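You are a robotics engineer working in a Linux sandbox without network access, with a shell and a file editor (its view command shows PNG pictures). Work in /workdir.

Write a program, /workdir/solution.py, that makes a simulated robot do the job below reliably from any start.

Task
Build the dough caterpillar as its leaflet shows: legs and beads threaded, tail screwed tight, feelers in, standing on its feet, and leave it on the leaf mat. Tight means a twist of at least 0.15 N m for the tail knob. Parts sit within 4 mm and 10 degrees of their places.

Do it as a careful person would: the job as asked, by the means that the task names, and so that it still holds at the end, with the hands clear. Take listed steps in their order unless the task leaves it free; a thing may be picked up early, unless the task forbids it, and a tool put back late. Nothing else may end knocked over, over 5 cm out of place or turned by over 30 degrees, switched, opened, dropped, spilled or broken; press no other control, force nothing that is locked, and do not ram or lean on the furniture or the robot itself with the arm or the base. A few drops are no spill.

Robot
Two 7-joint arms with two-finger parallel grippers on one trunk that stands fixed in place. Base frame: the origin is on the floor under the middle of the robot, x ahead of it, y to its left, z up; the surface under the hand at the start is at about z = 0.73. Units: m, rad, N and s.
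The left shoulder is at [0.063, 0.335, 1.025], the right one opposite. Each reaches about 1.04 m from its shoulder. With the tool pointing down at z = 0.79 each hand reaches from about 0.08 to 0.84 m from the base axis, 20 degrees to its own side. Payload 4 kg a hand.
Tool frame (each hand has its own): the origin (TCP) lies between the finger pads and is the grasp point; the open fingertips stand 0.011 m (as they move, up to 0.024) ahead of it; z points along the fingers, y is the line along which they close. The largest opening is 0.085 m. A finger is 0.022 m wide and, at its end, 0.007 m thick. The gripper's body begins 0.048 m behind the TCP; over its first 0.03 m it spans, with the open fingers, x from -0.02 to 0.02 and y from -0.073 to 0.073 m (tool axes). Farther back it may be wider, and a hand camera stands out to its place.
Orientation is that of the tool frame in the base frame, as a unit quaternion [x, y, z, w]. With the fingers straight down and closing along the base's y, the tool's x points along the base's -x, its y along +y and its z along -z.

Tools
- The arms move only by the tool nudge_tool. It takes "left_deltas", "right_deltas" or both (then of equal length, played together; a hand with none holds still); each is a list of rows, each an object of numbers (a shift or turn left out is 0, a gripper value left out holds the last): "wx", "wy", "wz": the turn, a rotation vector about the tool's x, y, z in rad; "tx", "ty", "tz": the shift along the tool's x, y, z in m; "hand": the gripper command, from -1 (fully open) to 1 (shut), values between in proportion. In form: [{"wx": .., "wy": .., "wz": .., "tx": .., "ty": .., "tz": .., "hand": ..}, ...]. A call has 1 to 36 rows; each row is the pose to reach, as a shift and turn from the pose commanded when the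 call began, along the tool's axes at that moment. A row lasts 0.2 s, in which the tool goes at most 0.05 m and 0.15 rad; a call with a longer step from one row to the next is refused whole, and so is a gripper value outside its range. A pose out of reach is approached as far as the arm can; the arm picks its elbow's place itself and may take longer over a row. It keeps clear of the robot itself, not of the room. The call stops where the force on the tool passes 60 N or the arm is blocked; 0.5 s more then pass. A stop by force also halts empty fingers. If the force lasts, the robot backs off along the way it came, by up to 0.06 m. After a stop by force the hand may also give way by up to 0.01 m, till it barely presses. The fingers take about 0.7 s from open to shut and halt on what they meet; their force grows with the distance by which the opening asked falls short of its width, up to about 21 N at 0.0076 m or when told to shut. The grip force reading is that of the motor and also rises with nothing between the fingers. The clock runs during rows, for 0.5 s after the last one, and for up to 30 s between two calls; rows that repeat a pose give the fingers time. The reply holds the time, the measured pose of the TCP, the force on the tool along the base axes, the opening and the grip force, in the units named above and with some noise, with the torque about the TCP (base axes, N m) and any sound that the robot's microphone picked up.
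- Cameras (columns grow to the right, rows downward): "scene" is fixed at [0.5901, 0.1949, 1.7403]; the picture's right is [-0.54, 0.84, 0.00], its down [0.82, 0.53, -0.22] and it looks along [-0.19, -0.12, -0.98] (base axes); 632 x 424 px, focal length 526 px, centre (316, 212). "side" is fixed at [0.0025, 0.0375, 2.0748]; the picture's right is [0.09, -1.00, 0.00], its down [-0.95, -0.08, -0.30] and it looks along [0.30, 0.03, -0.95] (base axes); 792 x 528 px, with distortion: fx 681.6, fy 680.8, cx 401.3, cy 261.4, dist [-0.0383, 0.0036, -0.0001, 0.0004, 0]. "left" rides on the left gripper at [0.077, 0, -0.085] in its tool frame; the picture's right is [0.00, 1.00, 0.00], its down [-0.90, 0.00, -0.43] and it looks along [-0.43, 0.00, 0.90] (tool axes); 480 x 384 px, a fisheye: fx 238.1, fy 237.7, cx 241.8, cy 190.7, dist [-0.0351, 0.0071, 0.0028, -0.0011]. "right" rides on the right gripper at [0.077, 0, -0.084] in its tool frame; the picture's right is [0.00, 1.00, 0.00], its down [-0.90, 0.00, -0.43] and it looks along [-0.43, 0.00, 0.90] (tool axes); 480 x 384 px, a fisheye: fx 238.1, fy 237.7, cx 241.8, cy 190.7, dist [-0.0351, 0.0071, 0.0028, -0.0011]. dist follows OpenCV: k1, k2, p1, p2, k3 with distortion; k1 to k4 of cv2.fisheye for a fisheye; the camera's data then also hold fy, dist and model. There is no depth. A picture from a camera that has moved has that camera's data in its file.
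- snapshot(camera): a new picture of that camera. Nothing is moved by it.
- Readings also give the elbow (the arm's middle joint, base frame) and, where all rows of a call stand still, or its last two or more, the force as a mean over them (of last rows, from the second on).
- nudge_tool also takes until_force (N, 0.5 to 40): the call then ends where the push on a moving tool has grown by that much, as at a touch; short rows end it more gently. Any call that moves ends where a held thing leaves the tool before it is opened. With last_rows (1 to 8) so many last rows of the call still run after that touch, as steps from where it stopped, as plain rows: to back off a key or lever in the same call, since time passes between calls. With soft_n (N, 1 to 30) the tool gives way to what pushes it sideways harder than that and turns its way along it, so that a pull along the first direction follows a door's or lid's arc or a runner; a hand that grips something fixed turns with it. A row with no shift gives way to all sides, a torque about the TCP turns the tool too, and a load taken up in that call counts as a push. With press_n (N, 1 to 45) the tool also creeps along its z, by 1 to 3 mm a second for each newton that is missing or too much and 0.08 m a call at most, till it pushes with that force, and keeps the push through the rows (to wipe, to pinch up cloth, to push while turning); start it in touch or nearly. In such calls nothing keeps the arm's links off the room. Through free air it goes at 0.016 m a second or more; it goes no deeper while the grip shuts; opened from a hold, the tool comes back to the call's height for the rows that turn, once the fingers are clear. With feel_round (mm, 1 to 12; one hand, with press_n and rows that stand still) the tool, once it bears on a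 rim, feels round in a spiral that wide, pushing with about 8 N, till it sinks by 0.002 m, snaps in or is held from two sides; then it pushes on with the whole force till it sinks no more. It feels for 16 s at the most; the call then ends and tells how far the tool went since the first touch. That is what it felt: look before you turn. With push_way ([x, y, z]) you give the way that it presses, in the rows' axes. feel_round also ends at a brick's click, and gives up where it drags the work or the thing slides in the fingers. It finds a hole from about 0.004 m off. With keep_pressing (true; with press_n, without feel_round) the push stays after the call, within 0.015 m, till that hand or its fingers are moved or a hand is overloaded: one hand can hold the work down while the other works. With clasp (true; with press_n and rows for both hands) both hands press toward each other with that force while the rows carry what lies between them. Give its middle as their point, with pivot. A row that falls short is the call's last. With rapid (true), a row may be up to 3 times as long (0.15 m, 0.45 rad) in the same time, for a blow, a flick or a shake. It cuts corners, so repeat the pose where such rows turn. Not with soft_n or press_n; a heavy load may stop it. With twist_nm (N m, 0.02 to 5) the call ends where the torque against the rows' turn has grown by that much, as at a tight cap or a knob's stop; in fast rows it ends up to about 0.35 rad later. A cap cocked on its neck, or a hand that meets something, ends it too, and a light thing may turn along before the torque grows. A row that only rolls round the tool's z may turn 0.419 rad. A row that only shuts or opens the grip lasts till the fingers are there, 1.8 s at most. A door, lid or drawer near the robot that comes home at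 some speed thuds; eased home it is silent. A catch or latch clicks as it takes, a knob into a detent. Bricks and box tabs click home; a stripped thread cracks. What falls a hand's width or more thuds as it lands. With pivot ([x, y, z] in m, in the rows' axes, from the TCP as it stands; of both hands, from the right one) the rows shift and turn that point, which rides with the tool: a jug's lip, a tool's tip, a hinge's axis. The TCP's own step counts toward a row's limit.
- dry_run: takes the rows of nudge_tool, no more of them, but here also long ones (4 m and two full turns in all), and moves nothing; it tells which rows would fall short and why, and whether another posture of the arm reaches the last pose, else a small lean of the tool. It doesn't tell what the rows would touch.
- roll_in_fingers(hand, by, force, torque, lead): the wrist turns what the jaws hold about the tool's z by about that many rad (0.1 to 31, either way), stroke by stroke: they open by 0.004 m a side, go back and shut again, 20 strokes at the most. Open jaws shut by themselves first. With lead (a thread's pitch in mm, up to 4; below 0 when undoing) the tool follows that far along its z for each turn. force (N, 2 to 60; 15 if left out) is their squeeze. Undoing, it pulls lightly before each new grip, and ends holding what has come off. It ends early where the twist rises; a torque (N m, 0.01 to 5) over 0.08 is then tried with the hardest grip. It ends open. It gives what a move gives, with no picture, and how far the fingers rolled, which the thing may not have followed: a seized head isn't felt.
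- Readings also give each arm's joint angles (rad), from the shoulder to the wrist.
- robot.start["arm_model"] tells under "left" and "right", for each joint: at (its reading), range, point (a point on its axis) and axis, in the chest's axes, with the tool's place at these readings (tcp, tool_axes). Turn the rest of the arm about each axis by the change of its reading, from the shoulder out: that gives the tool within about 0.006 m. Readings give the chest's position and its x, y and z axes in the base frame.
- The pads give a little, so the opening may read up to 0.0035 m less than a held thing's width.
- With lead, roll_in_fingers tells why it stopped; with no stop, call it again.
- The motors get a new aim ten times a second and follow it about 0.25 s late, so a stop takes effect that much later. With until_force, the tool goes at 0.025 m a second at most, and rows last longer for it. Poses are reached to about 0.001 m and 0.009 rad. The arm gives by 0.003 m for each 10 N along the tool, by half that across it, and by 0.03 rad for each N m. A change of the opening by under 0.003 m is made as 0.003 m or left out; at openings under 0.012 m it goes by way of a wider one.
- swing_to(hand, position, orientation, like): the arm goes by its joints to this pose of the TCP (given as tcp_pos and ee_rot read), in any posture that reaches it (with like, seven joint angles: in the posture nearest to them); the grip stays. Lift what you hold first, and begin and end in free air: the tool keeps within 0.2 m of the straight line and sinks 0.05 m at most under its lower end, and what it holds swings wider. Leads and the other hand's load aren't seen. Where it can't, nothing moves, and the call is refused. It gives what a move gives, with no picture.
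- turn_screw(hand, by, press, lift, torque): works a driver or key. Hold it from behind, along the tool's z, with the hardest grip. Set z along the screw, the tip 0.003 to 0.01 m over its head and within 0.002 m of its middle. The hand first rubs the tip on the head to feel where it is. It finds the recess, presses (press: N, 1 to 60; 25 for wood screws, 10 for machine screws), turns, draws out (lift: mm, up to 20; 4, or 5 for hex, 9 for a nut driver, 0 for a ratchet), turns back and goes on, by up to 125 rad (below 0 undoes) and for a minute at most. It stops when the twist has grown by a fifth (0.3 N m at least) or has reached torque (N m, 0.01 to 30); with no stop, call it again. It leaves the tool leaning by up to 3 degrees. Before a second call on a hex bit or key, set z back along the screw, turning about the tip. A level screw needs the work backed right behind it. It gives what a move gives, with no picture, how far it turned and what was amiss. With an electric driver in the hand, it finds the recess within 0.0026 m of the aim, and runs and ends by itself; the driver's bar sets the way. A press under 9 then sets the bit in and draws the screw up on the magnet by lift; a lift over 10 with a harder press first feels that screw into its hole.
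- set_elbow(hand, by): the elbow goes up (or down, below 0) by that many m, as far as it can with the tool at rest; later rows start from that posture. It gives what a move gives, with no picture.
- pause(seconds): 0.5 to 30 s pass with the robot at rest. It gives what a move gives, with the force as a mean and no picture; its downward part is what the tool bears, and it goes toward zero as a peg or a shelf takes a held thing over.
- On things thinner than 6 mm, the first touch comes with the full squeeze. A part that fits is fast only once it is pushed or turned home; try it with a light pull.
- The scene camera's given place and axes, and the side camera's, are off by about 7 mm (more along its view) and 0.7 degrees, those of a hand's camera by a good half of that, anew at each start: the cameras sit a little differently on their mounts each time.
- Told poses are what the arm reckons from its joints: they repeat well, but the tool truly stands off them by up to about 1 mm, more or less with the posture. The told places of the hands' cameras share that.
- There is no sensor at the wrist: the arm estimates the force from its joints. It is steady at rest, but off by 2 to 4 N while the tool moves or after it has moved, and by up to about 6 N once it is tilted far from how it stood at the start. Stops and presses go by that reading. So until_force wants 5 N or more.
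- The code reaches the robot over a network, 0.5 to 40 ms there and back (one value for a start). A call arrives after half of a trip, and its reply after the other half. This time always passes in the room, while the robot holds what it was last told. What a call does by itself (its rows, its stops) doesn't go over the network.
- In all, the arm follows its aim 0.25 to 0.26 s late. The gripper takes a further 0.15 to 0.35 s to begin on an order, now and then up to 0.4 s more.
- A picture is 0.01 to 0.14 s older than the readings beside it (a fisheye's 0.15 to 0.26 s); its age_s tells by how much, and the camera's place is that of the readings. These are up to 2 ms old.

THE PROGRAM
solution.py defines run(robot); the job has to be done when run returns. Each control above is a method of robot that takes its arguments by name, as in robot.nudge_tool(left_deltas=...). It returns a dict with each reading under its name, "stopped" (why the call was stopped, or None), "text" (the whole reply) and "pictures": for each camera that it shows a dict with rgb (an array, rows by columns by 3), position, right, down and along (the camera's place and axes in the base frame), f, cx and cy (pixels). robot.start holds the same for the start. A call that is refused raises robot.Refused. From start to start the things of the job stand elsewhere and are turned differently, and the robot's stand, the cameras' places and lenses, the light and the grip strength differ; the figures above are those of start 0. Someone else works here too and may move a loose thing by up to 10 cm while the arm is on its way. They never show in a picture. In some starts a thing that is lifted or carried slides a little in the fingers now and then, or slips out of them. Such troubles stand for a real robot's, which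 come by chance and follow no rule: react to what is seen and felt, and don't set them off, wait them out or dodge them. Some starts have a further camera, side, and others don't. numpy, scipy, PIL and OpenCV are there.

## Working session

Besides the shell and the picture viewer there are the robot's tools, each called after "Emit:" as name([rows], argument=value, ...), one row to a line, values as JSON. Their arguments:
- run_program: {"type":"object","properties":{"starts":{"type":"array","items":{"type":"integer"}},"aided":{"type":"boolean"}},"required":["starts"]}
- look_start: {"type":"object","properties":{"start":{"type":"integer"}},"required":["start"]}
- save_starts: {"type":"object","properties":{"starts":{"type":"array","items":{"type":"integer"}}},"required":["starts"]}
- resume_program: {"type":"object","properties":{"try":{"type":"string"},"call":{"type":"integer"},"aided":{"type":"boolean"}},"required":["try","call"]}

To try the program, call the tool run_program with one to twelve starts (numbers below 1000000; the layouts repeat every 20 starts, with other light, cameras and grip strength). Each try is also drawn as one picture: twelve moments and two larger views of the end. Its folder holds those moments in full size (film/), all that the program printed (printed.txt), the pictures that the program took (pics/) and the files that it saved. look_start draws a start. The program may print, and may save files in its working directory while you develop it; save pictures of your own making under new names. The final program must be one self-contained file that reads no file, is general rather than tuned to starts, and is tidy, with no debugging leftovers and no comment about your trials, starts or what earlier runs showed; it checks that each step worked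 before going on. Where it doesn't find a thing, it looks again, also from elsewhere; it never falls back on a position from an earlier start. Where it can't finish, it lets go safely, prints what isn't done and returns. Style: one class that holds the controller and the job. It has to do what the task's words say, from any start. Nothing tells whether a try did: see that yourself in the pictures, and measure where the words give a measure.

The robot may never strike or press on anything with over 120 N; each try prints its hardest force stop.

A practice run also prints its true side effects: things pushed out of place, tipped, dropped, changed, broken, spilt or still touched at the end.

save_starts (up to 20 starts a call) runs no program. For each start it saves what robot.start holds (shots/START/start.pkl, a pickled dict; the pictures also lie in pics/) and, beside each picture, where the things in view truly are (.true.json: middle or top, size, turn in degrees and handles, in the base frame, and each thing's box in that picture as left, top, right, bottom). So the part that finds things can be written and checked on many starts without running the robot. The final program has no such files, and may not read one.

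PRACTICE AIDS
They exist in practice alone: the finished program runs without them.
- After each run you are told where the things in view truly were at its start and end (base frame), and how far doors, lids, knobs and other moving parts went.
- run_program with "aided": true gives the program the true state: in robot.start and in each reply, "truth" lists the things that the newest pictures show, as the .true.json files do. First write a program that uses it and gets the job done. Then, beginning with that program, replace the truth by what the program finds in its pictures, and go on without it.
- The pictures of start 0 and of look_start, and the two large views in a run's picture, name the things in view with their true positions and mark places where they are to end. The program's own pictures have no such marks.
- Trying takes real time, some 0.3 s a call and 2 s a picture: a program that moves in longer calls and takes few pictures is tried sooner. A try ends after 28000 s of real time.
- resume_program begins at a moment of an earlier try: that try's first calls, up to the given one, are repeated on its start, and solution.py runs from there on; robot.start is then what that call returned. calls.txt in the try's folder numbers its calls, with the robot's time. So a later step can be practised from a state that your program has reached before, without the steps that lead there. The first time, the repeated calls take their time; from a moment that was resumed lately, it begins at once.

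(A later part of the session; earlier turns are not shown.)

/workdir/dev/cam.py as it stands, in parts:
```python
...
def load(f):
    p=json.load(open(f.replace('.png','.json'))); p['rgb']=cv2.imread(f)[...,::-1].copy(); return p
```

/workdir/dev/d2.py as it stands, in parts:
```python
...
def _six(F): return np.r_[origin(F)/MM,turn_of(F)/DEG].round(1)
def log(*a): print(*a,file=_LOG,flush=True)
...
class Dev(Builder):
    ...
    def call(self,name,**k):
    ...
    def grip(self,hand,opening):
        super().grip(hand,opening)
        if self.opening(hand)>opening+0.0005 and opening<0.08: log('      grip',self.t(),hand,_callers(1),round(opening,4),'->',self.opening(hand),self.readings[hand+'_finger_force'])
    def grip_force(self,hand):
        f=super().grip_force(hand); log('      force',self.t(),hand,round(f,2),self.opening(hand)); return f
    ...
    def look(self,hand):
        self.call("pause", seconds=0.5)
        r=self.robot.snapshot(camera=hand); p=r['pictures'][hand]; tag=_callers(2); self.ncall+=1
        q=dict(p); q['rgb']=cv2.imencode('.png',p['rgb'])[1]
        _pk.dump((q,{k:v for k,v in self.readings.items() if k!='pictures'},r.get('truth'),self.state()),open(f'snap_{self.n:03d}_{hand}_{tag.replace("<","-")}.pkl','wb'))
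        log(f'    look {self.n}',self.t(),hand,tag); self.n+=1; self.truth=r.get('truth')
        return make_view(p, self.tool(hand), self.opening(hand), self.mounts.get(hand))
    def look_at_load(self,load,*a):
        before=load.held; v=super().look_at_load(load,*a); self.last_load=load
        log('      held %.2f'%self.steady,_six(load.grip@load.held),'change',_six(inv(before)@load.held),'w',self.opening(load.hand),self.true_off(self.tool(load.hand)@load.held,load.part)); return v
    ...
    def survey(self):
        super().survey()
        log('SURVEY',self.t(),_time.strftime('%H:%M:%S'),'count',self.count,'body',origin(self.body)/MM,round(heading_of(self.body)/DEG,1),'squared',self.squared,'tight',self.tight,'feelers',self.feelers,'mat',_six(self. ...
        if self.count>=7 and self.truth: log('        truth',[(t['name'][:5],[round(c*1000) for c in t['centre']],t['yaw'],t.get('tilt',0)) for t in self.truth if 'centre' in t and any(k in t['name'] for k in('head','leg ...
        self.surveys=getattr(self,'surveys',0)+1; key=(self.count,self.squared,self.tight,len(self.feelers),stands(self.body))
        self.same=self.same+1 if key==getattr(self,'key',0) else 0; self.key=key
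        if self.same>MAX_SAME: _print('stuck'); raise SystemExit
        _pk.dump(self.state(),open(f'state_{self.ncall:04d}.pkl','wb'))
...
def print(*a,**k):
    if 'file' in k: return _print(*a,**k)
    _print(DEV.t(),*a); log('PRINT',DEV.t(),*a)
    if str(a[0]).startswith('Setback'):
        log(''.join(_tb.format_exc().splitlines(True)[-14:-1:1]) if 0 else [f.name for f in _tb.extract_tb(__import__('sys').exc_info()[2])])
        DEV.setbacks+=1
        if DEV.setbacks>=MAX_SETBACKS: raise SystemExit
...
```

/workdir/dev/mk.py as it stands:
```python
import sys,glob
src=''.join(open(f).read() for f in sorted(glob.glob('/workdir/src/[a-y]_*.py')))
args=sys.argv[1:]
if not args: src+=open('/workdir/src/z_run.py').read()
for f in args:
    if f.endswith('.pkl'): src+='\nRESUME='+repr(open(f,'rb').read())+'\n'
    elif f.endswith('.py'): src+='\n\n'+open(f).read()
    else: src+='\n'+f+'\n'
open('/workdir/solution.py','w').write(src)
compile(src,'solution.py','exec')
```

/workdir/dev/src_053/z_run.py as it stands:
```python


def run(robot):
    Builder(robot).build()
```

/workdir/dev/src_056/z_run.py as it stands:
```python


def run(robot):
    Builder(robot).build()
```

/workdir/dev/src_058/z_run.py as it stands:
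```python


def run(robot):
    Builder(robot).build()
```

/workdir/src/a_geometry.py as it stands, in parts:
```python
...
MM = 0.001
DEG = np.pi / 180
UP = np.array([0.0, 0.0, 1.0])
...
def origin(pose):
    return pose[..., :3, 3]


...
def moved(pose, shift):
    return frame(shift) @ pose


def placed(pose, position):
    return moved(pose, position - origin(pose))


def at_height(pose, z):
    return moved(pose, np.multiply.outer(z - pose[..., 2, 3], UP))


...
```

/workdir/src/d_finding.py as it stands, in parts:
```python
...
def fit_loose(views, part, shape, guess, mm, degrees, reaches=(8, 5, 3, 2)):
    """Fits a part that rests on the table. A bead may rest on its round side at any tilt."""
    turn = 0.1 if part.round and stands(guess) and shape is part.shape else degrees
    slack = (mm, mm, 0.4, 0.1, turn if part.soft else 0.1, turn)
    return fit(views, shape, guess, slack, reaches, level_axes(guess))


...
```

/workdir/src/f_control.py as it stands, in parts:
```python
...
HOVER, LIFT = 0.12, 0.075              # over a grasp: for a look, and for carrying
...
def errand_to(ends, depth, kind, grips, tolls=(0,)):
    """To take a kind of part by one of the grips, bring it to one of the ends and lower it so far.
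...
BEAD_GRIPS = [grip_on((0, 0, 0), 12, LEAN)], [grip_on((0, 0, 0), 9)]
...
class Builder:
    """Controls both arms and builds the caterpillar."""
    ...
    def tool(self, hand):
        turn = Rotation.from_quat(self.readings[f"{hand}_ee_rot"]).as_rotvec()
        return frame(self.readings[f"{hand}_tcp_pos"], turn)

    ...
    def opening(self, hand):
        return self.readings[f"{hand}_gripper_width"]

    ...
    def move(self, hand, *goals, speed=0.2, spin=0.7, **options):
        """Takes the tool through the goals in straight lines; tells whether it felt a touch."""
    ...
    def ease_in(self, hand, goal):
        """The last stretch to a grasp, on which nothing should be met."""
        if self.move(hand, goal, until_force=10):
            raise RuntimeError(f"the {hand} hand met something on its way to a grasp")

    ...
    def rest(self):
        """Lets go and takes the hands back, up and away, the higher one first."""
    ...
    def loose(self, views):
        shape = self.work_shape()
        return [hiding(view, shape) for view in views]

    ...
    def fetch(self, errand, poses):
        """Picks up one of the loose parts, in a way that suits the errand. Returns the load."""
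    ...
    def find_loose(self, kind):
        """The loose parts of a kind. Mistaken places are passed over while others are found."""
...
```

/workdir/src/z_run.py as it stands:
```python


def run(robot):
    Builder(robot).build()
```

View /workdir/v/a.png

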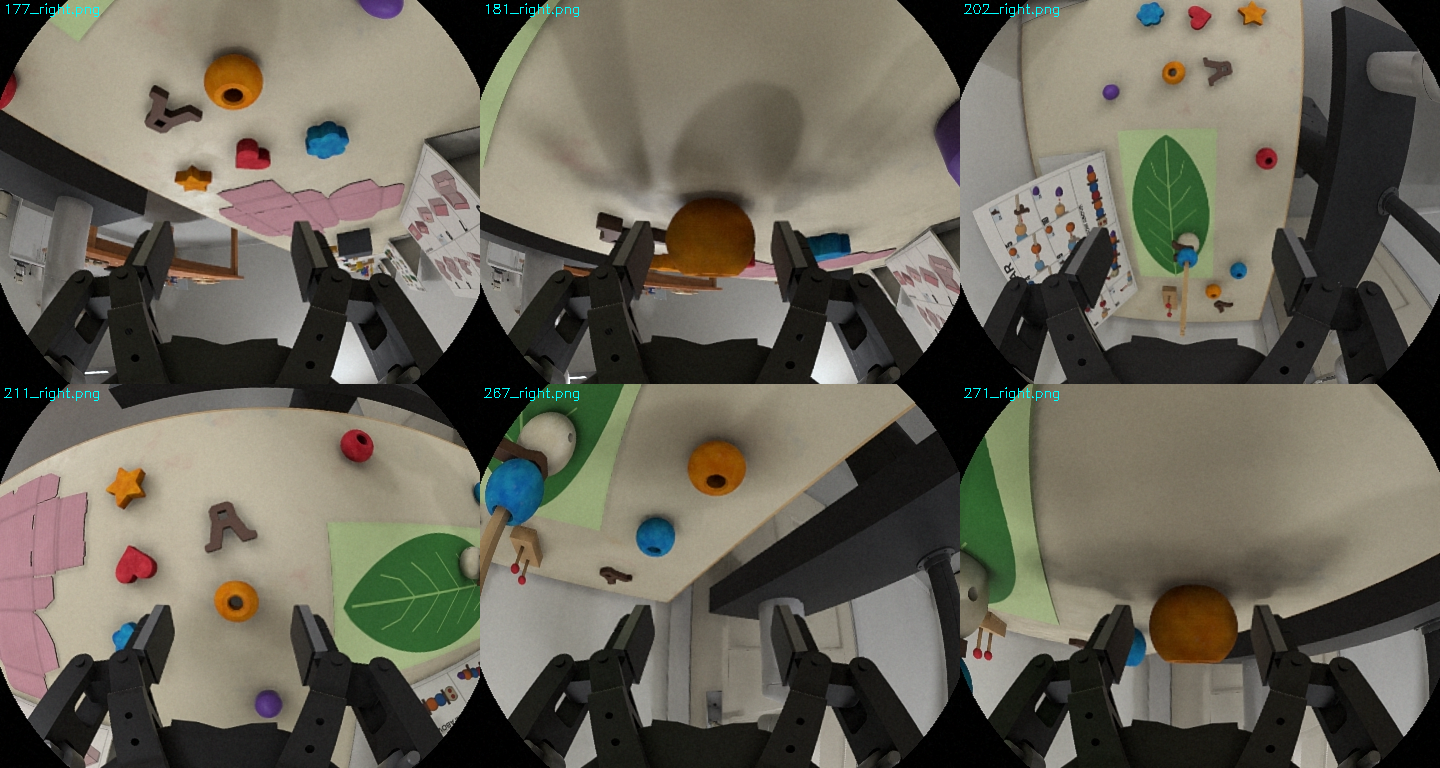

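```bash
cd /workdir; ls -d runs/05[4579]*; python3 - <<'EOF'
import glob,collections,re
for d in sorted(glob.glob('/workdir/runs/059_*')):
    print(d)
    cur=''
    for l in open(d+'/log.txt'):
        if l.startswith('##'):
            p=l.split()
            if p[2]=='0': print(cur); cur=p[1][:2]+': '
            cur+=f"{p[3]}({p[4][:3]}) {p[5]}>{p[6]} | "
    print(cur)
EOF
cat dev/x57.py | head -50; grep -h "grip\|force" runs/058_start66/log.txt | head -60
```

```text
runs/054_start12
runs/054_start13
runs/054_start25
runs/054_start27
runs/054_start34
runs/054_start35
runs/054_start36
runs/054_start37
runs/054_start38
runs/054_start6
runs/055_start13
runs/055_start36
runs/055_start37
runs/055_start6
runs/057_start13
runs/057_start35
runs/057_start41
runs/057_start43
runs/057_start45
runs/057_start47
runs/057_start51
runs/057_start54
runs/059_start40
runs/059_start41
runs/059_start43
runs/059_start45
runs/059_start47
runs/059_start61
runs/059_start64
runs/059_start66
/workdir/runs/059_start40

bl: direct(1.1) 39.2/4.6>38.7/2.9 | dip1(1.7) 38.1/4.0>38.1/3.1 | dip2(2.6) 38.5/0.0>40.0/1.0 | dither(2.3) 40.0/0.4>40.0/0.4 | pecks(2.4) 37.2/2.9>37.2/2.7 | light(1.1) 41.1/0.9>41.1/0.1 | slow(3.8) 33.7/12.2>41.1/0.2 | direct(1.1) 40.5/0.4>40.5/0.8 | dip1(2.2) 40.5/0.9>40.5/0.7 | dip2(2.1) 40.5/0.4>40.5/0.7 | dither(2.1) 40.0/0.3>40.0/1.1 | pecks(2.3) 40.5/0.8>40.5/0.5 | light(1.1) 41.1/0.0>41.1/0.1 | slow(3.8) 40.5/1.1>40.5/1.1 | 
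bl: dip2(2.8) 40.5/1.2>40.5/2.0 | dither(2.9) 40.5/2.0>40.5/1.5 | pecks(2.5) 40.0/1.8>40.0/1.7 | light(0.9) 41.6/1.5>41.6/0.8 | slow(3.3) 40.0/1.5>40.5/2.2 | direct(1.9) 40.0/1.5>40.0/1.6 | dip1(1.7) 40.0/0.3>40.0/0.8 | dip2(2.1) 40.7/0.6>40.7/0.8 | dither(2.1) 40.7/0.2>40.5/0.2 | pecks(2.3) 39.6/1.0>39.6/0.5 | light(1.3) 40.7/0.6>40.7/0.6 | slow(3.6) 40.0/0.6>40.0/0.7 | direct(1.9) 46.4/1.7!>39.6/0.6 | dip1(2.2) 40.5/0.9>40.5/0.9 | 
or: pecks(2.2) 39.2/0.1>39.2/0.0 | light(1.1) 41.1/0.0>41.1/0.1 | slow(3.6) 39.2/0.1>39.2/0.0 | direct(1.1) 39.2/0.1>39.2/0.0 | dip1(1.7) 39.2/0.0>39.2/0.0 | dip2(2.1) 39.2/0.1>39.2/0.1 | dither(1.9) 40.5/0.1>40.5/0.0 | pecks(2.1) 39.6/0.0>39.6/0.0 | light(0.9) 41.6/0.1>41.6/0.0 | slow(3.6) 39.6/0.2>39.6/0.1 | direct(1.1) 39.6/0.1>39.6/0.0 | dip1(1.7) 39.6/0.0>39.6/0.0 | dip2(2.1) 39.6/0.0>39.6/0.0 | dither(2.1) 39.6/0.1>39.6/0.0 | 
or: slow(3.5) 40.0/1.9>40.0/1.9 | direct(2.1) 40.0/2.0!>40.0/1.0 | dip1(2.2) 39.6/1.6>33.2/0.1 | dip2(2.1) 40.7/0.7>40.7/0.4 | dither(2.1) 40.5/1.0>40.5/1.2 | pecks(2.3) 39.6/0.9>39.6/0.8 | light(1.1) 40.7/0.2>40.7/0.3 | slow(3.8) 40.0/0.8>40.0/0.5 | direct(1.3) 35.2/15.2>40.7/0.1 | dip1(2.2) 40.5/0.6>40.7/0.8 | dip2(2.1) 40.5/0.3>40.7/1.3 | dither(2.1) 40.5/0.4>40.7/1.3 | pecks(2.3) 40.0/1.4>40.0/1.9 | light(0.9) 40.7/0.0>40.7/0.0 | 
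re: dip1(2.4) 40.7/2.5>40.5/1.7 | dip2(2.1) 40.7/1.3>40.7/1.4 | dither(2.8) 49.5/0.0>33.7/12.0 | pecks(2.5) 40.0/0.4>40.0/0.6 | light(1.1) 41.1/0.4>41.1/0.2 | slow(3.8) 38.5/1.0>38.5/1.0 | direct(1.1) 39.6/0.5>39.6/1.2 | dip1(2.2) 40.5/0.7>40.5/0.9 | dip2(2.1) 40.5/0.6>40.5/0.3 | dither(2.3) 40.5/0.4>40.5/0.5 | pecks(2.4) 38.5/1.4>38.5/1.9 | light(1.0) 41.1/0.0>41.1/0.2 | slow(3.8) 38.5/1.6>38.5/1.1 | direct(1.3) 38.5/1.2>38.5/1.3 | 
/workdir/runs/059_start41

bl: dip1(2.2) 40.7/1.2>40.3/1.5 | dip2(2.9) 40.3/1.8>40.3/1.5 | dither(3.1) 40.3/1.4>40.3/2.3 | pecks(3.0) 39.9/2.0>39.9/2.6 | light(1.1) 41.0/1.0>41.0/0.8 | slow(3.4) 40.3/2.0>40.3/1.8 | direct(1.9) 34.6/15.3>40.3/1.1 | dip1(2.2) 40.3/0.7>40.3/0.6 | dip2(2.2) 40.3/0.6>40.3/0.5 | dither(2.1) 40.3/0.9>40.3/0.8 | pecks(2.9) 40.3/0.5>40.3/0.8 | light(1.2) 41.0/0.5>41.0/0.9 | slow(3.8) 39.5/1.2>39.9/0.8 | direct(1.2) 39.9/1.6>39.9/1.3 | 
bl: dither(2.1) 40.7/1.7>40.7/1.2 | pecks(2.9) 40.3/2.2>40.3/1.9 | light(1.1) 41.4/1.1>41.4/1.5 | slow(3.3) 40.3/1.3>40.3/1.9 | direct(1.2) 37.2/23.0>39.9/1.0 | dip1(2.2) 40.3/0.8>40.3/0.4 | dip2(2.3) 40.3/0.6>40.3/0.4 | dither(2.3) 40.3/0.5>40.3/0.5 | pecks(2.4) 38.4/2.2>38.4/1.7 | light(0.9) 41.4/0.6>41.4/0.9 | slow(3.9) 39.5/1.2>39.5/1.1 | direct(0.9) 39.9/1.1>39.9/0.8 | dip1(1.7) 37.6/1.5>37.6/2.1 | dip2(2.2) 40.3/0.5>40.3/0.1 | 
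or: light(1.5) 41.0/0.9>41.4/1.5 | slow(3.6) 39.9/2.0>39.9/2.2 | direct(1.1) 40.3/1.8>37.2/25.7 | dip1(2.4) 39.9/6.7>39.9/1.1 | dip2(2.7) 39.5/1.6>40.7/3.6 | dither(2.8) 40.3/0.5>40.3/0.8 | pecks(2.0) 39.9/1.7>39.9/1.3 | light(0.9) 41.0/1.5>41.0/0.6 | slow(3.9) 38.8/2.0>39.1/2.0 | direct(1.3) 40.3/1.2>40.3/2.1 | dip1(2.4) 40.7/1.5>40.7/1.6 | dip2(3.0) 40.3/1.6>40.3/1.7 | dither(2.1) 40.7/0.9>40.3/1.3 | pecks(2.9) 40.3/1.0>40.3/1.0 | 
or: direct(2.3) 39.9/0.1!>39.9/0.4 | dip1(1.9) 40.3/1.1>40.3/0.3 | dip2(2.1) 39.9/0.7>39.9/0.8 | dither(2.3) 39.9/0.8>39.9/0.9 | pecks(3.0) 40.3/0.5>40.3/1.3 | light(1.2) 41.4/0.2>41.4/0.1 | slow(3.6) 39.5/0.3>39.5/0.6 | direct(1.1) 39.9/1.1>39.9/0.9 | dip1(2.2) 40.7/0.2>40.7/1.7 | dip2(2.1) 40.7/0.4>40.7/0.4 | dither(2.3) 40.3/0.7>40.3/0.3 | pecks(3.0) 40.3/0.4>40.3/0.6 | light(0.9) 41.0/0.1>41.0/0.1 | slow(3.9) 40.3/1.0>40.3/1.3 | 
re: dip2(3.2) 40.3/2.3>40.3/1.7 | dither(2.1) 40.7/1.5>40.7/1.1 | pecks(2.9) 38.8/2.7>38.8/3.7 | light(1.1) 41.0/1.2>41.0/0.4 | slow(3.7) 39.9/2.1>39.9/1.9 | direct(1.1) 40.3/2.0>40.3/2.2 | dip1(2.2) 40.7/1.5>40.7/1.5 | dip2(3.0) 49.8/0.1>40.3/1.6 | dither(2.3) 40.7/1.7>40.7/1.4 | pecks(2.9) 40.3/1.5>40.3/1.8 | light(1.1) 41.4/1.0>41.4/1.4 | slow(4.1) 42.6/11.0!>40.3/1.8 | direct(1.1) 38.8/3.7>38.8/3.2 | dip1(2.2) 40.7/3.2>40.3/1.5 | 
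/workdir/runs/059_start43

bl: dither(2.1) 40.8/1.0>40.8/1.3 | pecks(2.7) 38.9/2.8>38.9/2.7 | light(1.1) 40.1/2.9>39.6/1.8 | slow(3.6) 40.3/1.6>40.3/1.8 | direct(1.1) 38.9/3.5>38.9/2.9 | dip1(1.7) 37.9/4.7>37.9/4.2 | dip2(2.8) 40.3/1.5>40.3/2.0 | dither(2.3) 40.8/1.3>40.8/0.9 | pecks(2.9) 40.1/1.7>40.1/2.1 | light(1.1) 41.3/0.9>41.3/1.1 | slow(3.8) 40.1/1.3>40.1/1.8 | direct(1.1) 40.3/1.2>40.3/2.1 | dip1(1.9) 40.3/1.3>40.3/1.1 | dip2(2.1) 40.3/0.9>40.3/0.8 | 
bl: light(1.1) 39.6/8.6>38.4/2.9 | slow(3.6) 40.1/2.0>40.1/1.3 | direct(1.2) 40.3/1.8>40.3/1.4 | dip1(1.8) 40.8/2.1>40.8/1.5 | dip2(2.2) 40.8/1.1>40.8/1.3 | dither(2.1) 40.8/1.6>40.8/1.6 | pecks(3.1) 40.1/1.9>40.1/1.6 | light(1.1) 41.3/0.8>41.3/1.3 | slow(3.6) 40.1/1.6>40.1/1.6 | direct(1.1) 40.1/1.4>40.3/1.6 | dip1(1.7) 40.3/1.7>40.3/1.1 | dip2(2.1) 40.3/0.9>40.3/1.3 | dither(2.3) 40.8/1.2>40.8/1.7 | pecks(2.9) 40.3/1.5>40.3/1.3 | 
or: direct(1.3) 38.9/2.7>39.1/2.3 | dip1(2.2) 40.3/10.0>40.1/0.1 | dip2(2.1) 40.1/0.5>40.1/0.2 | dither(2.2) 40.1/0.7>39.6/0.4 | pecks(3.1) 40.1/0.8>40.1/0.5 | light(1.2) 41.3/0.1>41.3/0.0 | slow(3.9) 40.3/0.6>40.3/0.8 | direct(0.9) 40.3/0.1>40.3/0.4 | dip1(1.8) 40.1/0.0>40.3/0.3 | dip2(2.1) 40.1/0.5>40.1/0.4 | dither(2.1) 40.3/0.1>40.3/0.0 | pecks(2.3) 40.3/0.2>40.3/0.0 | light(1.1) 41.3/0.0>41.3/0.0 | slow(3.7) 40.1/0.1>40.1/0.2 | 
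or: dip2(2.1) 40.8/1.0>40.8/1.5 | dither(2.1) 40.8/1.5>40.8/1.2 | pecks(2.7) 40.1/1.7>40.1/1.6 | light(1.1) 41.3/0.5>41.3/0.6 | slow(3.8) 40.1/1.3>40.1/1.8 | direct(1.3) 40.1/1.2>40.3/1.2 | dip1(1.7) 40.3/1.6>40.3/0.7 | dip2(2.1) 40.3/1.3>40.3/1.4 | dither(2.2) 40.3/1.3>40.3/0.9 | pecks(2.6) 37.9/2.5>37.9/2.3 | light(1.2) 41.3/1.4>41.5/1.8 | slow(3.9) 39.6/1.7>39.6/2.0 | direct(1.2) 40.3/1.4>40.1/1.4 | dip1(2.3) 40.8/1.2>38.9/20.7 | 
re: pecks(2.9) 40.1/0.8>40.1/1.3 | light(0.9) 41.3/1.0>41.3/0.9 | slow(3.8) 40.1/1.4>40.1/2.0 | direct(1.1) 40.3/0.8>40.3/1.2 | dip1(2.2) 40.3/1.0>40.3/1.2 | dip2(2.1) 40.3/1.3>40.3/0.8 | dither(2.1) 40.3/1.4>40.3/1.0 | pecks(2.7) 40.3/1.3>40.3/1.4 | light(1.2) 41.5/1.7>41.5/1.2 | slow(3.9) 39.6/1.1>39.6/1.2 | direct(1.1) 40.1/1.6>40.1/1.2 | dip1(2.2) 40.8/1.6>40.3/1.5 | dip2(2.1) 40.3/1.3>40.3/0.7 | dither(2.4) 40.3/1.3>40.8/1.7 | 
/workdir/runs/059_start45

bl: light(0.9) 41.6/0.8>40.8/0.0 | slow(3.7) 40.4/0.8>48.4/0.1 | direct(0.9) 40.4/0.8>40.4/0.9 | dip1(2.2) 40.4/0.2>40.4/0.8 | dip2(2.4) 40.4/0.2>40.4/0.6 | dither(2.1) 40.4/1.5>40.4/0.6 | pecks(2.7) 47.6/1.7!>40.0/0.6 | light(1.1) 41.3/0.4>41.3/0.5 | slow(3.7) 38.8/1.4>38.8/1.3 | direct(1.1) 40.0/1.0>40.0/0.3 | dip1(2.4) 40.8/0.5>40.8/0.8 | dip2(2.1) 40.4/0.4>40.4/0.6 | dither(2.1) 40.8/1.4>40.4/1.0 | pecks(2.8) 38.4/0.8>38.4/1.6 | 
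bl: direct(1.8) 40.4/1.4!>40.4/1.4 | dip1(1.5) 40.0/1.7>40.0/2.0 | dip2(2.7) 40.4/1.3>40.4/0.7 | dither(2.1) 40.4/1.4>40.4/1.3 | pecks(2.7) 40.4/0.8>40.4/0.5 | light(1.2) 41.6/0.4>41.6/1.0 | slow(3.9) 40.0/0.9>40.0/1.2 | direct(1.2) 40.4/0.8>40.4/0.9 | dip1(2.4) 40.4/0.8>40.4/1.0 | dip2(2.1) 40.8/1.4>40.8/0.5 | dither(2.1) 40.8/1.0>40.8/0.7 | pecks(3.2) 41.6/6.3!>40.4/0.9 | light(0.9) 41.6/1.1>41.6/0.8 | slow(3.7) 40.0/2.1>40.0/1.5 | 
or: dip2(2.1) 40.8/1.4>40.8/0.8 | dither(2.3) 40.8/1.5>40.8/0.6 | pecks(2.7) 40.0/1.5>40.0/1.4 | light(1.2) 41.3/0.7>41.3/0.7 | slow(3.9) 40.4/0.5>40.0/1.5 | direct(1.2) 40.4/1.1>40.4/0.7 | dip1(2.3) 40.8/1.6>40.8/0.9 | dip2(2.1) 40.8/1.3>40.8/0.4 | dither(3.5) 40.4/1.8>40.4/0.7 | pecks(3.2) 40.0/1.6!>40.0/1.7 | light(1.2) 41.3/0.9>41.3/0.8 | slow(3.9) 40.4/1.3>40.0/1.2 | direct(1.1) 40.4/1.2>40.4/1.9 | dip1(2.4) 40.8/1.3>40.4/0.5 | 
or: pecks(2.6) 40.4/1.4>40.4/1.1 | light(1.1) 41.6/1.1>41.6/0.8 | slow(3.8) 40.0/1.9>40.0/1.7 | direct(1.2) 40.4/1.4>40.0/0.0 | dip1(1.7) 37.6/3.3>37.6/3.3 | dip2(2.1) 40.8/1.1>40.8/1.3 | dither(2.7) 40.8/0.4>40.4/1.7 | pecks(2.8) 40.0/1.1>40.0/1.6 | light(1.1) 41.3/0.9>41.3/1.1 | slow(3.7) 37.6/3.6>40.4/2.0 | direct(1.1) 38.8/3.0>38.8/2.4 | dip1(2.4) 40.4/8.5>40.4/1.4 | dip2(2.6) 40.8/1.5>49.6/0.0 | dither(2.2) 40.4/1.6>40.8/1.0 | 
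re: slow(3.8) 40.4/2.1>40.4/1.8 | direct(1.1) 40.8/1.6>40.4/1.8 | dip1(1.7) 37.6/4.3>37.6/4.8 | dip2(2.8) 37.2/22.9>40.0/1.0 | dither(2.1) 40.8/0.9>40.8/0.5 | pecks(3.6) 39.6/0.0!>39.6/0.5 | light(1.1) 40.8/0.9>40.8/0.3 | slow(3.9) 40.0/1.1>40.0/0.3 | direct(0.9) 40.4/0.9>40.4/0.0 | dip1(2.1) 40.4/0.8>40.4/0.5 | dip2(2.1) 40.4/0.5>40.4/0.9 | dither(2.1) 40.4/0.0>40.4/0.1 | pecks(3.0) 39.6/0.2>39.6/0.6 | light(1.1) 40.8/0.4>40.8/0.0 | 
/workdir/runs/059_start47

bl: direct(1.3) 39.1/2.4>39.1/2.2 | dip1(2.3) 40.3/1.7>40.3/1.2 | dip2(2.1) 40.3/1.1>40.3/0.3 | dither(2.3) 40.3/1.8>40.3/0.8 | pecks(2.9) 40.0/1.3>40.0/1.1 | light(1.1) 41.5/1.2>41.5/1.2 | slow(3.6) 39.7/1.6>40.0/1.6 | direct(1.1) 40.3/1.8>40.0/1.4 | dip1(2.0) 40.3/1.7>40.9/1.7 | dip2(2.3) 40.9/1.5>40.9/1.8 | dither(3.5) 40.0/1.2>40.0/1.5 | pecks(1.9) 38.9/1.7>38.9/1.8 | light(1.1) 41.2/1.4>41.2/1.4 | slow(3.9) 39.1/1.4>39.1/2.1 | 
bl: dip2(2.1) 40.9/1.5>40.9/1.2 | dither(2.3) 40.9/1.5>40.9/1.5 | pecks(3.7) 39.7/1.3>39.7/2.1 | light(1.3) 40.3/1.5>40.3/1.4 | slow(3.3) 38.3/3.1>38.3/2.7 | direct(1.3) 39.1/2.1>39.1/2.2 | dip1(2.1) 40.3/0.6>40.3/1.8 | dip2(2.1) 40.3/2.0>40.3/1.3 | dither(2.1) 40.9/1.4>40.9/1.8 | pecks(2.7) 38.9/1.5>38.9/1.9 | light(0.9) 41.2/1.7>41.2/1.5 | slow(3.8) 39.7/2.2>39.7/1.5 | direct(1.1) 39.7/0.9>39.7/0.9 | dip1(2.6) 37.1/26.2>40.3/1.5 | 
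or: pecks(2.5) 40.0/1.0>40.3/1.4 | light(1.1) 41.2/1.2>41.2/1.0 | slow(3.8) 38.3/2.3>38.3/2.6 | direct(1.1) 39.1/2.6>39.1/2.3 | dip1(2.1) 40.0/1.4>40.0/1.0 | dip2(2.6) 40.3/1.1>40.3/1.5 | dither(2.1) 40.3/1.2>40.3/1.0 | pecks(3.4) 40.9/0.6!>40.3/1.4 | light(1.3) 42.0/1.2>42.0/0.6 | slow(3.6) 40.0/0.8>40.0/1.6 | direct(1.3) 38.9/1.5>38.9/1.8 | dip1(1.7) 40.3/0.0>40.3/0.1 | dip2(2.1) 40.3/1.1>40.3/0.5 | dither(2.1) 40.3/0.9>40.0/1.4 | 
or: slow(4.2) 40.0/0.8!>39.7/0.5 | direct(1.1) 40.0/0.8>40.0/0.8 | dip1(2.2) 40.3/0.8>40.3/0.4 | dip2(2.1) 40.3/0.8>40.3/0.9 | dither(2.1) 40.0/1.1>40.0/0.5 | pecks(2.9) 40.0/0.8>40.0/0.9 | light(1.1) 41.2/0.6>41.2/0.8 | slow(3.6) 38.9/1.1>38.9/1.5 | direct(1.1) 40.0/1.7>40.0/1.2 | dip1(2.1) 39.7/1.3>39.7/0.4 | dip2(2.3) 40.3/0.7>40.0/0.6 | dither(2.2) 40.0/1.0>40.0/0.5 | pecks(2.7) 38.3/1.1>38.3/1.3 | light(1.1) 41.5/1.0>41.5/1.2 | 
re: dip1(2.4) 40.9/1.6>40.9/1.3 | dip2(2.7) 40.3/1.6>40.3/1.5 | dither(2.3) 40.3/1.2>40.3/1.3 | pecks(3.9) 40.0/1.3>40.0/1.1 | light(1.1) 41.2/1.0>41.2/0.2 | slow(3.6) 39.7/1.2>39.7/1.5 | direct(1.1) 39.7/1.4>40.0/1.3 | dip1(2.4) 40.0/0.0>40.0/0.1 | dip2(2.7) 39.7/0.1>39.7/0.1 | dither(2.1) 40.0/0.1>40.0/0.2 | pecks(2.1) 40.0/0.0>40.0/0.0 | light(1.1) 41.2/0.0>41.2/0.0 | slow(3.9) 40.0/0.1>40.0/0.1 | direct(1.1) 40.0/0.1>40.0/0.1 | 
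/workdir/runs/059_start61

bl: direct(1.3) 40.0/2.1>40.0/2.2 | dip1(2.2) 39.6/1.0>40.0/1.9 | dip2(2.7) 39.6/11.5>40.7/8.2 | dither(2.1) 40.7/1.4>40.7/1.1 | pecks(2.9) 40.5/1.8>40.5/1.8 | light(1.1) 40.0/3.3>39.6/2.0 | slow(3.4) 39.6/2.4>39.6/2.3 | direct(1.1) 40.0/2.6>40.5/2.7 | dip1(2.2) 40.7/8.3>49.9/0.1 | dip2(3.0) 49.7/0.0>39.6/2.0 | dither(2.9) 40.5/2.2>40.5/1.6 | pecks(3.2) 40.7/1.1!>40.5/0.9 | light(1.3) 39.6/1.8>39.6/1.0 | slow(3.9) 40.0/1.9>40.0/0.9 | 
bl: dip2(2.1) 40.7/1.7>40.7/1.4 | dither(3.4) 46.0/0.0>40.0/0.8 | pecks(2.3) 40.0/0.1>40.0/0.6 | light(1.1) 41.2/1.2>41.2/1.3 | slow(3.9) 38.4/1.6>38.4/1.6 | direct(0.9) 38.9/3.1>38.9/1.8 | dip1(2.3) 40.5/0.7>40.5/0.6 | dip2(2.1) 40.5/1.2>40.5/0.8 | dither(2.1) 40.5/1.1>40.5/0.7 | pecks(2.7) 40.5/0.7>40.5/0.7 | light(1.1) 41.6/0.0>41.6/0.5 | slow(3.6) 40.0/0.6>40.0/1.1 | direct(1.2) 40.0/1.1>40.0/0.8 | dip1(1.7) 40.5/1.6>40.5/0.8 | 
or: pecks(3.2) 40.0/1.6>40.0/1.7 | light(1.1) 41.2/1.6>41.2/1.1 | slow(3.8) 40.0/1.9>40.0/2.2 | direct(1.1) 40.5/1.9>40.5/1.6 | dip1(2.2) 40.7/1.0>40.7/1.2 | dip2(3.1) 40.5/1.5>40.5/1.3 | dither(2.3) 40.7/1.7>40.7/0.5 | pecks(2.5) 40.0/1.2>40.0/1.3 | light(1.1) 41.2/1.1>41.2/0.8 | slow(3.6) 39.1/2.7>39.1/2.3 | direct(2.2) 49.7/0.0!>40.0/0.2 | dip1(2.2) 40.7/1.3>40.7/0.9 | dip2(3.1) 49.7/0.5>40.0/1.4 | dither(2.3) 40.5/1.1>40.5/1.2 | 
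or: slow(3.7) 39.1/2.4>39.1/1.3 | direct(1.6) 39.1/12.0>40.5/0.8 | dip1(2.4) 40.5/1.1>40.5/0.8 | dip2(2.1) 40.5/0.6>40.7/1.3 | dither(2.3) 40.5/0.9>40.5/2.1 | pecks(2.6) 40.0/1.3>40.0/1.8 | light(1.3) 41.6/1.8>41.6/1.2 | slow(4.1) 38.9/1.5>38.9/1.3 | direct(1.1) 40.5/0.8>40.5/1.2 | dip1(1.7) 40.7/2.0>40.5/0.9 | dip2(2.1) 40.5/1.6>40.7/1.4 | dither(2.1) 40.7/1.3>40.7/1.1 | pecks(2.3) 40.0/1.4>40.5/1.6 | light(1.1) 41.6/1.2>41.2/1.0 | 
re: dip1(2.3) 40.7/1.9>40.7/1.7 | dip2(2.9) 39.6/6.9>40.5/2.2 | dither(2.7) 38.0/0.1>40.5/1.7 | pecks(4.5) 37.3/3.4>37.5/3.0 | light(1.1) 41.6/0.2>41.6/0.8 | slow(3.9) 40.0/1.8>40.0/1.7 | direct(1.1) 40.0/1.1>40.5/1.7 | dip1(1.9) 40.5/1.6>40.5/1.4 | dip2(2.1) 40.7/1.1>40.5/0.6 | dither(2.2) 40.7/1.0>40.7/0.8 | pecks(3.1) 40.5/1.2>40.5/1.7 | light(1.2) 41.2/1.0>41.2/0.5 | slow(3.8) 40.0/1.6>40.0/1.8 | direct(1.1) 40.5/1.1>40.5/1.1 | 
/workdir/runs/059_start64

bl: dither(2.3) 40.9/1.9>40.9/1.9 | pecks(2.8) 40.3/1.7>40.3/1.8 | light(1.1) 41.5/1.4>41.5/1.0 | slow(3.5) 40.0/1.5>40.0/1.6 | direct(1.1) 40.3/1.9>40.3/1.5 | dip1(2.2) 40.9/1.4>40.9/1.3 | dip2(2.3) 40.9/1.4>40.9/1.0 | dither(2.2) 40.9/1.4>40.9/0.9 | pecks(2.7) 37.5/3.8>37.5/3.7 | light(1.9) 50.8/0.1!>41.5/0.6 | slow(3.8) 40.0/1.7>40.0/1.4 | direct(1.1) 40.0/0.7>40.0/0.8 | dip1(2.2) 40.3/1.0>40.3/1.1 | dip2(2.3) 40.3/1.3>40.3/0.9 | 
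bl: light(2.0) 41.8/0.9!>41.8/0.7 | slow(3.6) 40.3/1.6>40.3/1.6 | direct(1.1) 40.0/1.6>40.0/1.7 | dip1(2.2) 39.7/5.9>40.3/1.8 | dip2(2.3) 40.9/1.5>40.9/1.9 | dither(2.9) 40.3/1.6>41.2/0.1 | pecks(3.2) 40.0/0.2>40.0/0.9 | light(1.0) 40.9/0.1>40.9/0.0 | slow(3.8) 40.3/0.7>40.3/0.3 | direct(0.9) 40.3/0.4>40.3/0.5 | dip1(1.7) 40.0/0.0>40.3/0.5 | dip2(2.1) 40.0/0.8>40.0/0.6 | dither(2.5) 40.3/0.1>40.3/0.2 | pecks(2.2) 40.3/1.0>40.3/0.5 | 
or: direct(2.0) 40.3/2.4!>40.3/1.5 | dip1(2.2) 41.2/1.7>38.7/16.5 | dip2(2.9) 49.6/1.2>40.0/1.1 | dither(2.1) 40.9/1.5>40.9/0.8 | pecks(2.5) 40.0/1.3>40.0/0.9 | light(1.1) 41.2/1.2>41.2/0.6 | slow(3.8) 37.2/3.5>37.2/3.0 | direct(1.1) 38.7/9.1>41.5/7.2 | dip1(1.9) 40.3/1.1>40.3/0.3 | dip2(2.1) 40.3/0.8>40.3/0.4 | dither(2.1) 40.3/1.3>40.3/0.8 | pecks(3.0) 40.0/0.5!>40.0/1.3 | light(1.1) 41.2/1.0>41.2/0.7 | slow(3.8) 37.5/21.4>40.9/1.2 | 
or: dip2(2.3) 40.9/1.7>40.9/1.5 | dither(3.0) 39.7/0.5>39.7/0.9 | pecks(2.3) 40.0/0.5>40.0/1.1 | light(1.1) 41.2/0.2>41.2/0.9 | slow(3.6) 40.3/1.2>40.3/0.9 | direct(2.0) 45.6/1.9!>40.0/1.0 | dip1(2.3) 40.9/0.5>40.9/0.1 | dip2(2.6) 40.3/0.8>40.3/0.1 | dither(2.1) 40.3/0.9>40.3/0.3 | pecks(3.4) 45.6/0.1>40.3/0.5 | light(1.1) 41.2/0.1>41.2/0.1 | slow(3.8) 39.7/0.8>39.7/0.9 | direct(1.1) 40.0/1.3>39.7/1.2 | dip1(2.2) 40.3/1.0>40.3/0.3 | 
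re: pecks(2.8) 40.0/1.7>40.0/1.1 | light(1.1) 41.2/1.2>41.2/1.1 | slow(3.5) 40.0/1.5>40.0/2.2 | direct(1.1) 40.3/1.9>40.3/2.2 | dip1(2.2) 40.3/1.1>40.3/1.4 | dip2(2.1) 40.9/1.5>40.9/1.1 | dither(2.3) 40.0/0.4>40.0/0.9 | pecks(2.6) 40.3/1.0>40.3/0.7 | light(1.1) 41.2/0.1>41.2/0.1 | slow(3.8) 40.3/0.1>40.3/0.3 | direct(1.3) 39.7/1.0>39.7/1.1 | dip1(2.2) 40.3/0.5>40.3/0.6 | dip2(2.1) 40.0/0.8>40.0/0.8 | dither(2.2) 40.3/0.1>40.3/0.0 | 
/workdir/runs/059_start66

bl: light(1.2) 40.4/2.0>40.4/1.2 | slow(4.2) 39.6/0.5!>40.0/0.7 | direct(1.2) 40.0/0.7>40.0/0.6 | dip1(2.3) 40.4/0.7>40.4/0.6 | dip2(2.1) 40.4/0.9>40.4/1.2 | dither(2.3) 40.4/0.9>40.4/0.8 | pecks(2.3) 39.6/0.3>39.6/0.7 | light(1.1) 41.5/0.0>41.5/0.0 | slow(3.9) 40.0/0.8>40.0/0.4 | direct(1.3) 40.0/0.5>40.0/0.6 | dip1(1.9) 40.4/1.1>40.0/0.1 | dip2(2.1) 40.4/0.7>40.4/0.7 | dither(2.3) 40.4/0.7>40.4/0.5 | pecks(3.3) 39.6/0.9>39.6/1.0 | 
bl: direct(1.3) 38.4/2.6>38.9/2.7 | dip1(2.9) 39.6/1.4>39.6/2.6 | dip2(2.9) 49.6/1.5>40.0/2.0 | dither(3.2) 40.4/1.6>40.4/1.7 | pecks(2.8) 40.0/1.6>40.4/1.9 | light(1.2) 41.5/0.9>41.5/1.2 | slow(4.4) 40.4/1.2!>40.4/0.7 | direct(2.0) 40.0/0.0!>40.4/0.8 | dip1(1.9) 40.4/0.5>40.4/1.4 | dip2(2.1) 40.8/0.6>40.4/1.0 | dither(2.1) 40.8/0.9>40.4/1.3 | pecks(2.2) 40.0/1.8>39.6/1.7 | light(1.2) 41.3/1.6>41.3/1.4 | slow(3.8) 38.4/2.3>38.4/1.4 | 
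or: dip2(2.2) 40.8/1.3>40.4/0.7 | dither(2.1) 40.8/0.9>40.8/1.0 | pecks(2.9) 40.0/0.9>40.0/1.2 | light(1.1) 41.3/1.0>41.3/0.6 | slow(3.9) 39.6/2.4>39.6/1.9 | direct(1.1) 39.6/0.9>40.0/1.3 | dip1(1.9) 40.8/0.6>40.8/1.3 | dip2(2.6) 40.8/0.5>40.8/1.0 | dither(2.1) 40.8/1.0>40.8/0.7 | pecks(2.8) 40.0/1.0>40.4/1.3 | light(1.1) 41.5/1.2>41.5/1.2 | slow(3.9) 40.0/2.0>40.0/1.5 | direct(1.1) 38.9/2.8>38.9/2.1 | dip1(2.1) 40.4/1.6>40.4/1.0 | 
or: pecks(3.0) 39.6/2.3>39.6/0.9 | light(1.4) 40.4/1.4>40.4/1.4 | slow(3.6) 38.9/2.0>39.1/2.4 | direct(1.7) 32.9/9.2>40.4/0.7 | dip1(2.3) 40.4/0.7>40.4/0.4 | dip2(2.2) 40.4/0.9>40.4/0.4 | dither(2.2) 40.4/2.0>40.4/1.1 | pecks(2.8) 40.8/1.2>40.8/1.2 | light(1.2) 41.5/0.1>41.5/0.0 | slow(3.9) 40.0/1.6>40.0/0.9 | direct(1.2) 38.4/2.3>37.9/0.8 | dip1(2.3) 40.4/0.2>40.4/1.0 | dip2(2.1) 40.4/0.9>40.4/1.1 | dither(2.1) 40.4/0.7>40.4/0.3 | 
re: slow(3.8) 39.1/2.2>39.1/2.1 | direct(1.4) 39.1/1.7>39.1/1.7 | dip1(1.9) 40.8/1.3>40.8/0.6 | dip2(3.5) 40.4/3.5>40.0/1.4 | dither(3.2) 40.4/2.1>40.4/1.9 | pecks(2.9) 39.1/2.0>39.1/0.9 | light(1.3) 34.3/10.3>42.0/0.1 | slow(3.9) 39.1/1.6>39.1/1.3 | direct(1.3) 39.1/1.5>39.1/1.3 | dip1(1.7) 37.2/3.3>37.2/2.9 | dip2(2.1) 40.8/1.4>40.4/0.8 | dither(2.1) 40.8/2.5>40.4/2.4 | pecks(2.5) 39.1/1.1>39.1/1.6 | light(1.9) 40.8/0.4!>41.3/1.3 | 
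def run(robot):
    global DEV
    import os
    start=int(os.getcwd().split('start')[-1])
    class D(Dev):
        def grip(self,hand,opening):
            return trial(hand) if 0.037<opening<0.042 else Dev.grip(self,hand,opening)
    DEV=b=D(robot); b.setbacks=0; b.truth=None
    b.survey(); ASK=39.5; cmd=lambda mm:1-2*mm/85
    def rd(hand):
        r=b.readings; return f"{r[hand+'_gripper_width']*1000:.1f}/{r[hand+'_finger_force']:.1f}{'!' if r['stopped'] else ''}"
    def g(hand,mm): Builder.grip(b,hand,mm*MM); return rd(hand)
    def rows(hand,asks,still=False):
        b.call('nudge_tool',**{hand+'_deltas':[dict(hand=cmd(a),**({} if still else {'tx':0.0002*(i%2==0)*(i<len(asks)-1)})) for i,a in enumerate(asks)]}); return rd(hand)
    methods={f'from{o}':(o,lambda h:g(h,ASK)) for o in (48,51,54,57,60,64)}
    methods['steps']=(49.5,lambda h:','.join(g(h,a) for a in (46.1,42.8,ASK)))
    methods['ramp']=(49,lambda h:rows(h,[47,46,45,44,43,42,41,40,ASK,ASK,ASK,ASK]))
    methods['moving']=(54,lambda h:rows(h,[ASK]*6))
    names=list(methods); b.k=start
    def trial(hand):
        b.k+=2
        for i in range(len(names)):
            name=names[(i+b.k)%len(names)]; o,f=methods[name]
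            Builder.grip(b,hand,o*MM); t=b.readings['t']; first=f(hand); dt=b.readings['t']-t
            b.call('pause',seconds=0.5); log('##',kind,i,name,f'{dt:.2f}',first,rd(hand))
        Builder.grip(b,hand,0.054); home=b.aims[hand]
        if kind!='red':
            t=b.readings['t']
            try:
                b.call('roll_in_fingers',hand=hand,by=-0.1,force=(3,5)[b.k//2%2],lead=-1); first=rd(hand); text=b.readings['text'].split('\n'); dt=b.readings['t']-t
                b.call('pause',seconds=0.5); log('##',kind,9,f'roll{(3,5)[b.k//2%2]}',f'{dt:.2f}',first,rd(hand),_six(inv(home)@b.tool(hand)),[l[:200] for l in text if not l.startswith(('left','right','chest','t:'))])
                b.aims[hand]=b.tool(hand); b.move(hand,home,speed=0.03)
            except RuntimeError as e: log('## ERR roll',e)
        Builder.grip(b,hand,0.064)
        raise KeyError
    for kind in ('blue','orange','red'):
        for pose in b.find_loose(kind):
            if pose[1,3]<-0.33: continue
            try: b.fetch(errand_to([moved(pose,LIFT*UP)],LIFT,kind,BEAD_GRIPS[0]),[pose])
            except KeyError: pass
            except RuntimeError as e: log('ERR',e)
            b.rest()
      grip [61s c32] right close_on 0.045 -> 0.0496 18.7
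      grip [134s c68] right pick_up 0.0 -> 0.0281 37.4
      force [138s c72] right 38.03 0.0281
      force [205s c112] right 0.07 0.0391
      [245s c135] nudge_tool grip<grip right [0.3217, 0.1073, 0.7577] F [2.9, 1.8, 0.3] w 0.0391 ['stopped in row 1 (right hand): the held thing left the tool; the commanded pose is now the measured one']
      force [249s c139] right 0.67 0.0391
      force [294s c166] right 2.0 0.0389
      force [357s c206] right 1.8 0.04
      grip [417s c242] right pick_up 0.0 -> 0.0281 37.9
      force [421s c246] right 37.6 0.0281
      grip [466s c270] right pick_up 0.0 -> 0.0281 37.7
      force [471s c274] right 38.1 0.0281
      force [536s c316] right 1.67 0.04
      force [702s c410] right 2.07 0.04
      grip [754s c446] left pick_up 0.0 -> 0.0281 37.5
      force [758s c450] left 38.0 0.0281
      [779s c458] nudge_tool set_down<stand left [0.3471, 0.0811, 0.755] F [-0.6, 0.0, 2.3] w 0.0281 ['stopped in row 1 (left hand): the force on the tool changed by as much as was asked; the commanded pose now li']
      grip [816s c478] left pick_up 0.0 -> 0.0281 38.7
      force [821s c482] left 38.13 0.0281
      grip [867s c516] left close_on 0.0 -> 0.0281 37.5
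      force [906s c542] left 1.4 0.04
      grip [958s c578] right pick_up 0.0 -> 0.0316 38.0
      force [962s c582] right 38.13 0.0316
      grip [999s c610] right close_on 0.046 -> 0.0576 37.9
      grip [1009s c617] left close_on 0.0 -> 0.0319 37.8
      grip [1018s c621] left close_on 0.0 -> 0.0316 38.0
      grip [1027s c625] left close_on 0.0 -> 0.0312 37.6
      grip [1036s c629] left close_on 0.0 -> 0.0316 38.2
      grip [1046s c633] left close_on 0.0 -> 0.0319 37.1
      grip [1057s c637] left close_on 0.0 -> 0.0316 37.8
      grip [1067s c641] left close_on 0.0 -> 0.0316 38.1
      grip [1076s c645] left close_on 0.0 -> 0.0316 37.6
      grip [1086s c649] left close_on 0.0 -> 0.0319 38.3
      grip [1095s c653] left close_on 0.0 -> 0.0316 38.4
      grip [1105s c657] left close_on 0.0 -> 0.0316 37.9
      grip [1194s c681] right close_on 0.0 -> 0.0316 38.3
      grip [1250s c705] left pick_up 0.009 -> 0.0139 22.0
      force [1254s c709] left 22.13 0.0139
      grip [1304s c742] left pick_up 0.009 -> 0.0139 23.0
      force [1308s c746] left 22.37 0.0139
```

```bash
cd /workdir; cp -r src dev/src_060; cat > dev/x60.py <<'EOF'
def run(robot):
    global DEV
    class D(Dev):
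        def pick_up(self,load,views):
            hand,part=load.hand,load.part
            load.pose,_=fit_loose(views,part,part.shape,load.pose,2,8,(8,5,3,2,2))
            self.move(hand,moved(load.pose@load.grip,0.04*UP)); self.ease_in(hand,load.pose@load.grip)
            for i in range(3):
                near=self.loose([self.look(hand)])
                pose,_=fit_loose((views if i==0 else [])+near,part,part.shape,load.pose,1,4,(4,3,2,2))
                log('## pose shift',_six(inv(load.pose)@pose)); load.pose=pose
                self.k+=1; ask=(39.7,38.7,40.2)[self.k%3]
                grasp=pose@load.grip
                self.move(hand,moved(self.aims[hand],0.03*UP),moved(grasp,0.03*UP),speed=0.06)
                Builder.grip(self,hand,ask*MM); self.call('pause',seconds=0.5); r=self.readings; w0=r[hand+'_gripper_width']; F0=np.array(r[hand+'_contact_force'])
                self.move(hand,grasp,speed=0.015); r=self.readings; w1,f1,F1=r[hand+'_gripper_width'],r[hand+'_finger_force'],np.array(r[hand+'_contact_force'])
                f=Builder.grip_force(self,hand); w2=self.opening(hand)
                load.held=placed(inv(load.grip),origin(inv(self.tool(hand))@load.pose)*(1,0,1)); h0=load.held
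                self.move(hand,moved(grasp,0.012*UP),speed=0.05)
                try: self.look_at_load(load); res=_six(inv(h0)@load.held)
                except RuntimeError as e: res=str(e)
                f3=self.readings[hand+'_finger_force']
                log('##',part.colour,'lean',round(np.arccos(-grasp[2,2])/DEG),'ask',ask,f'free {w0*1000:.1f} down {w1*1000:.1f}/{f1} F {F1-F0} rest {w2*1000:.1f}/{f:.1f} lifted {self.opening(hand)*1000:.1f}/{f3}',res)
                self.move(hand,at_height(self.aims[hand],(load.pose@inv(load.held))[2,3]+0.3*MM),speed=0.03)
                Builder.grip(self,hand,0.064)
            raise KeyError
    DEV=b=D(robot); b.setbacks=0; b.truth=None; b.k=0
    b.survey(); n=0
    for kind in ('blue','orange','red'):
        for pose in b.find_loose(kind):
            if pose[1,3]<-0.33: continue
            n+=1
            try: b.fetch(errand_to([moved(pose,LIFT*UP)],LIFT,kind,BEAD_GRIPS[n==3]),[pose])
            except KeyError: pass
            except RuntimeError as e: log('## ERR',e)
            b.rest()
EOF
python3 dev/mk.py dev/d2.py dev/x60.py
```

```text
(no output)
```

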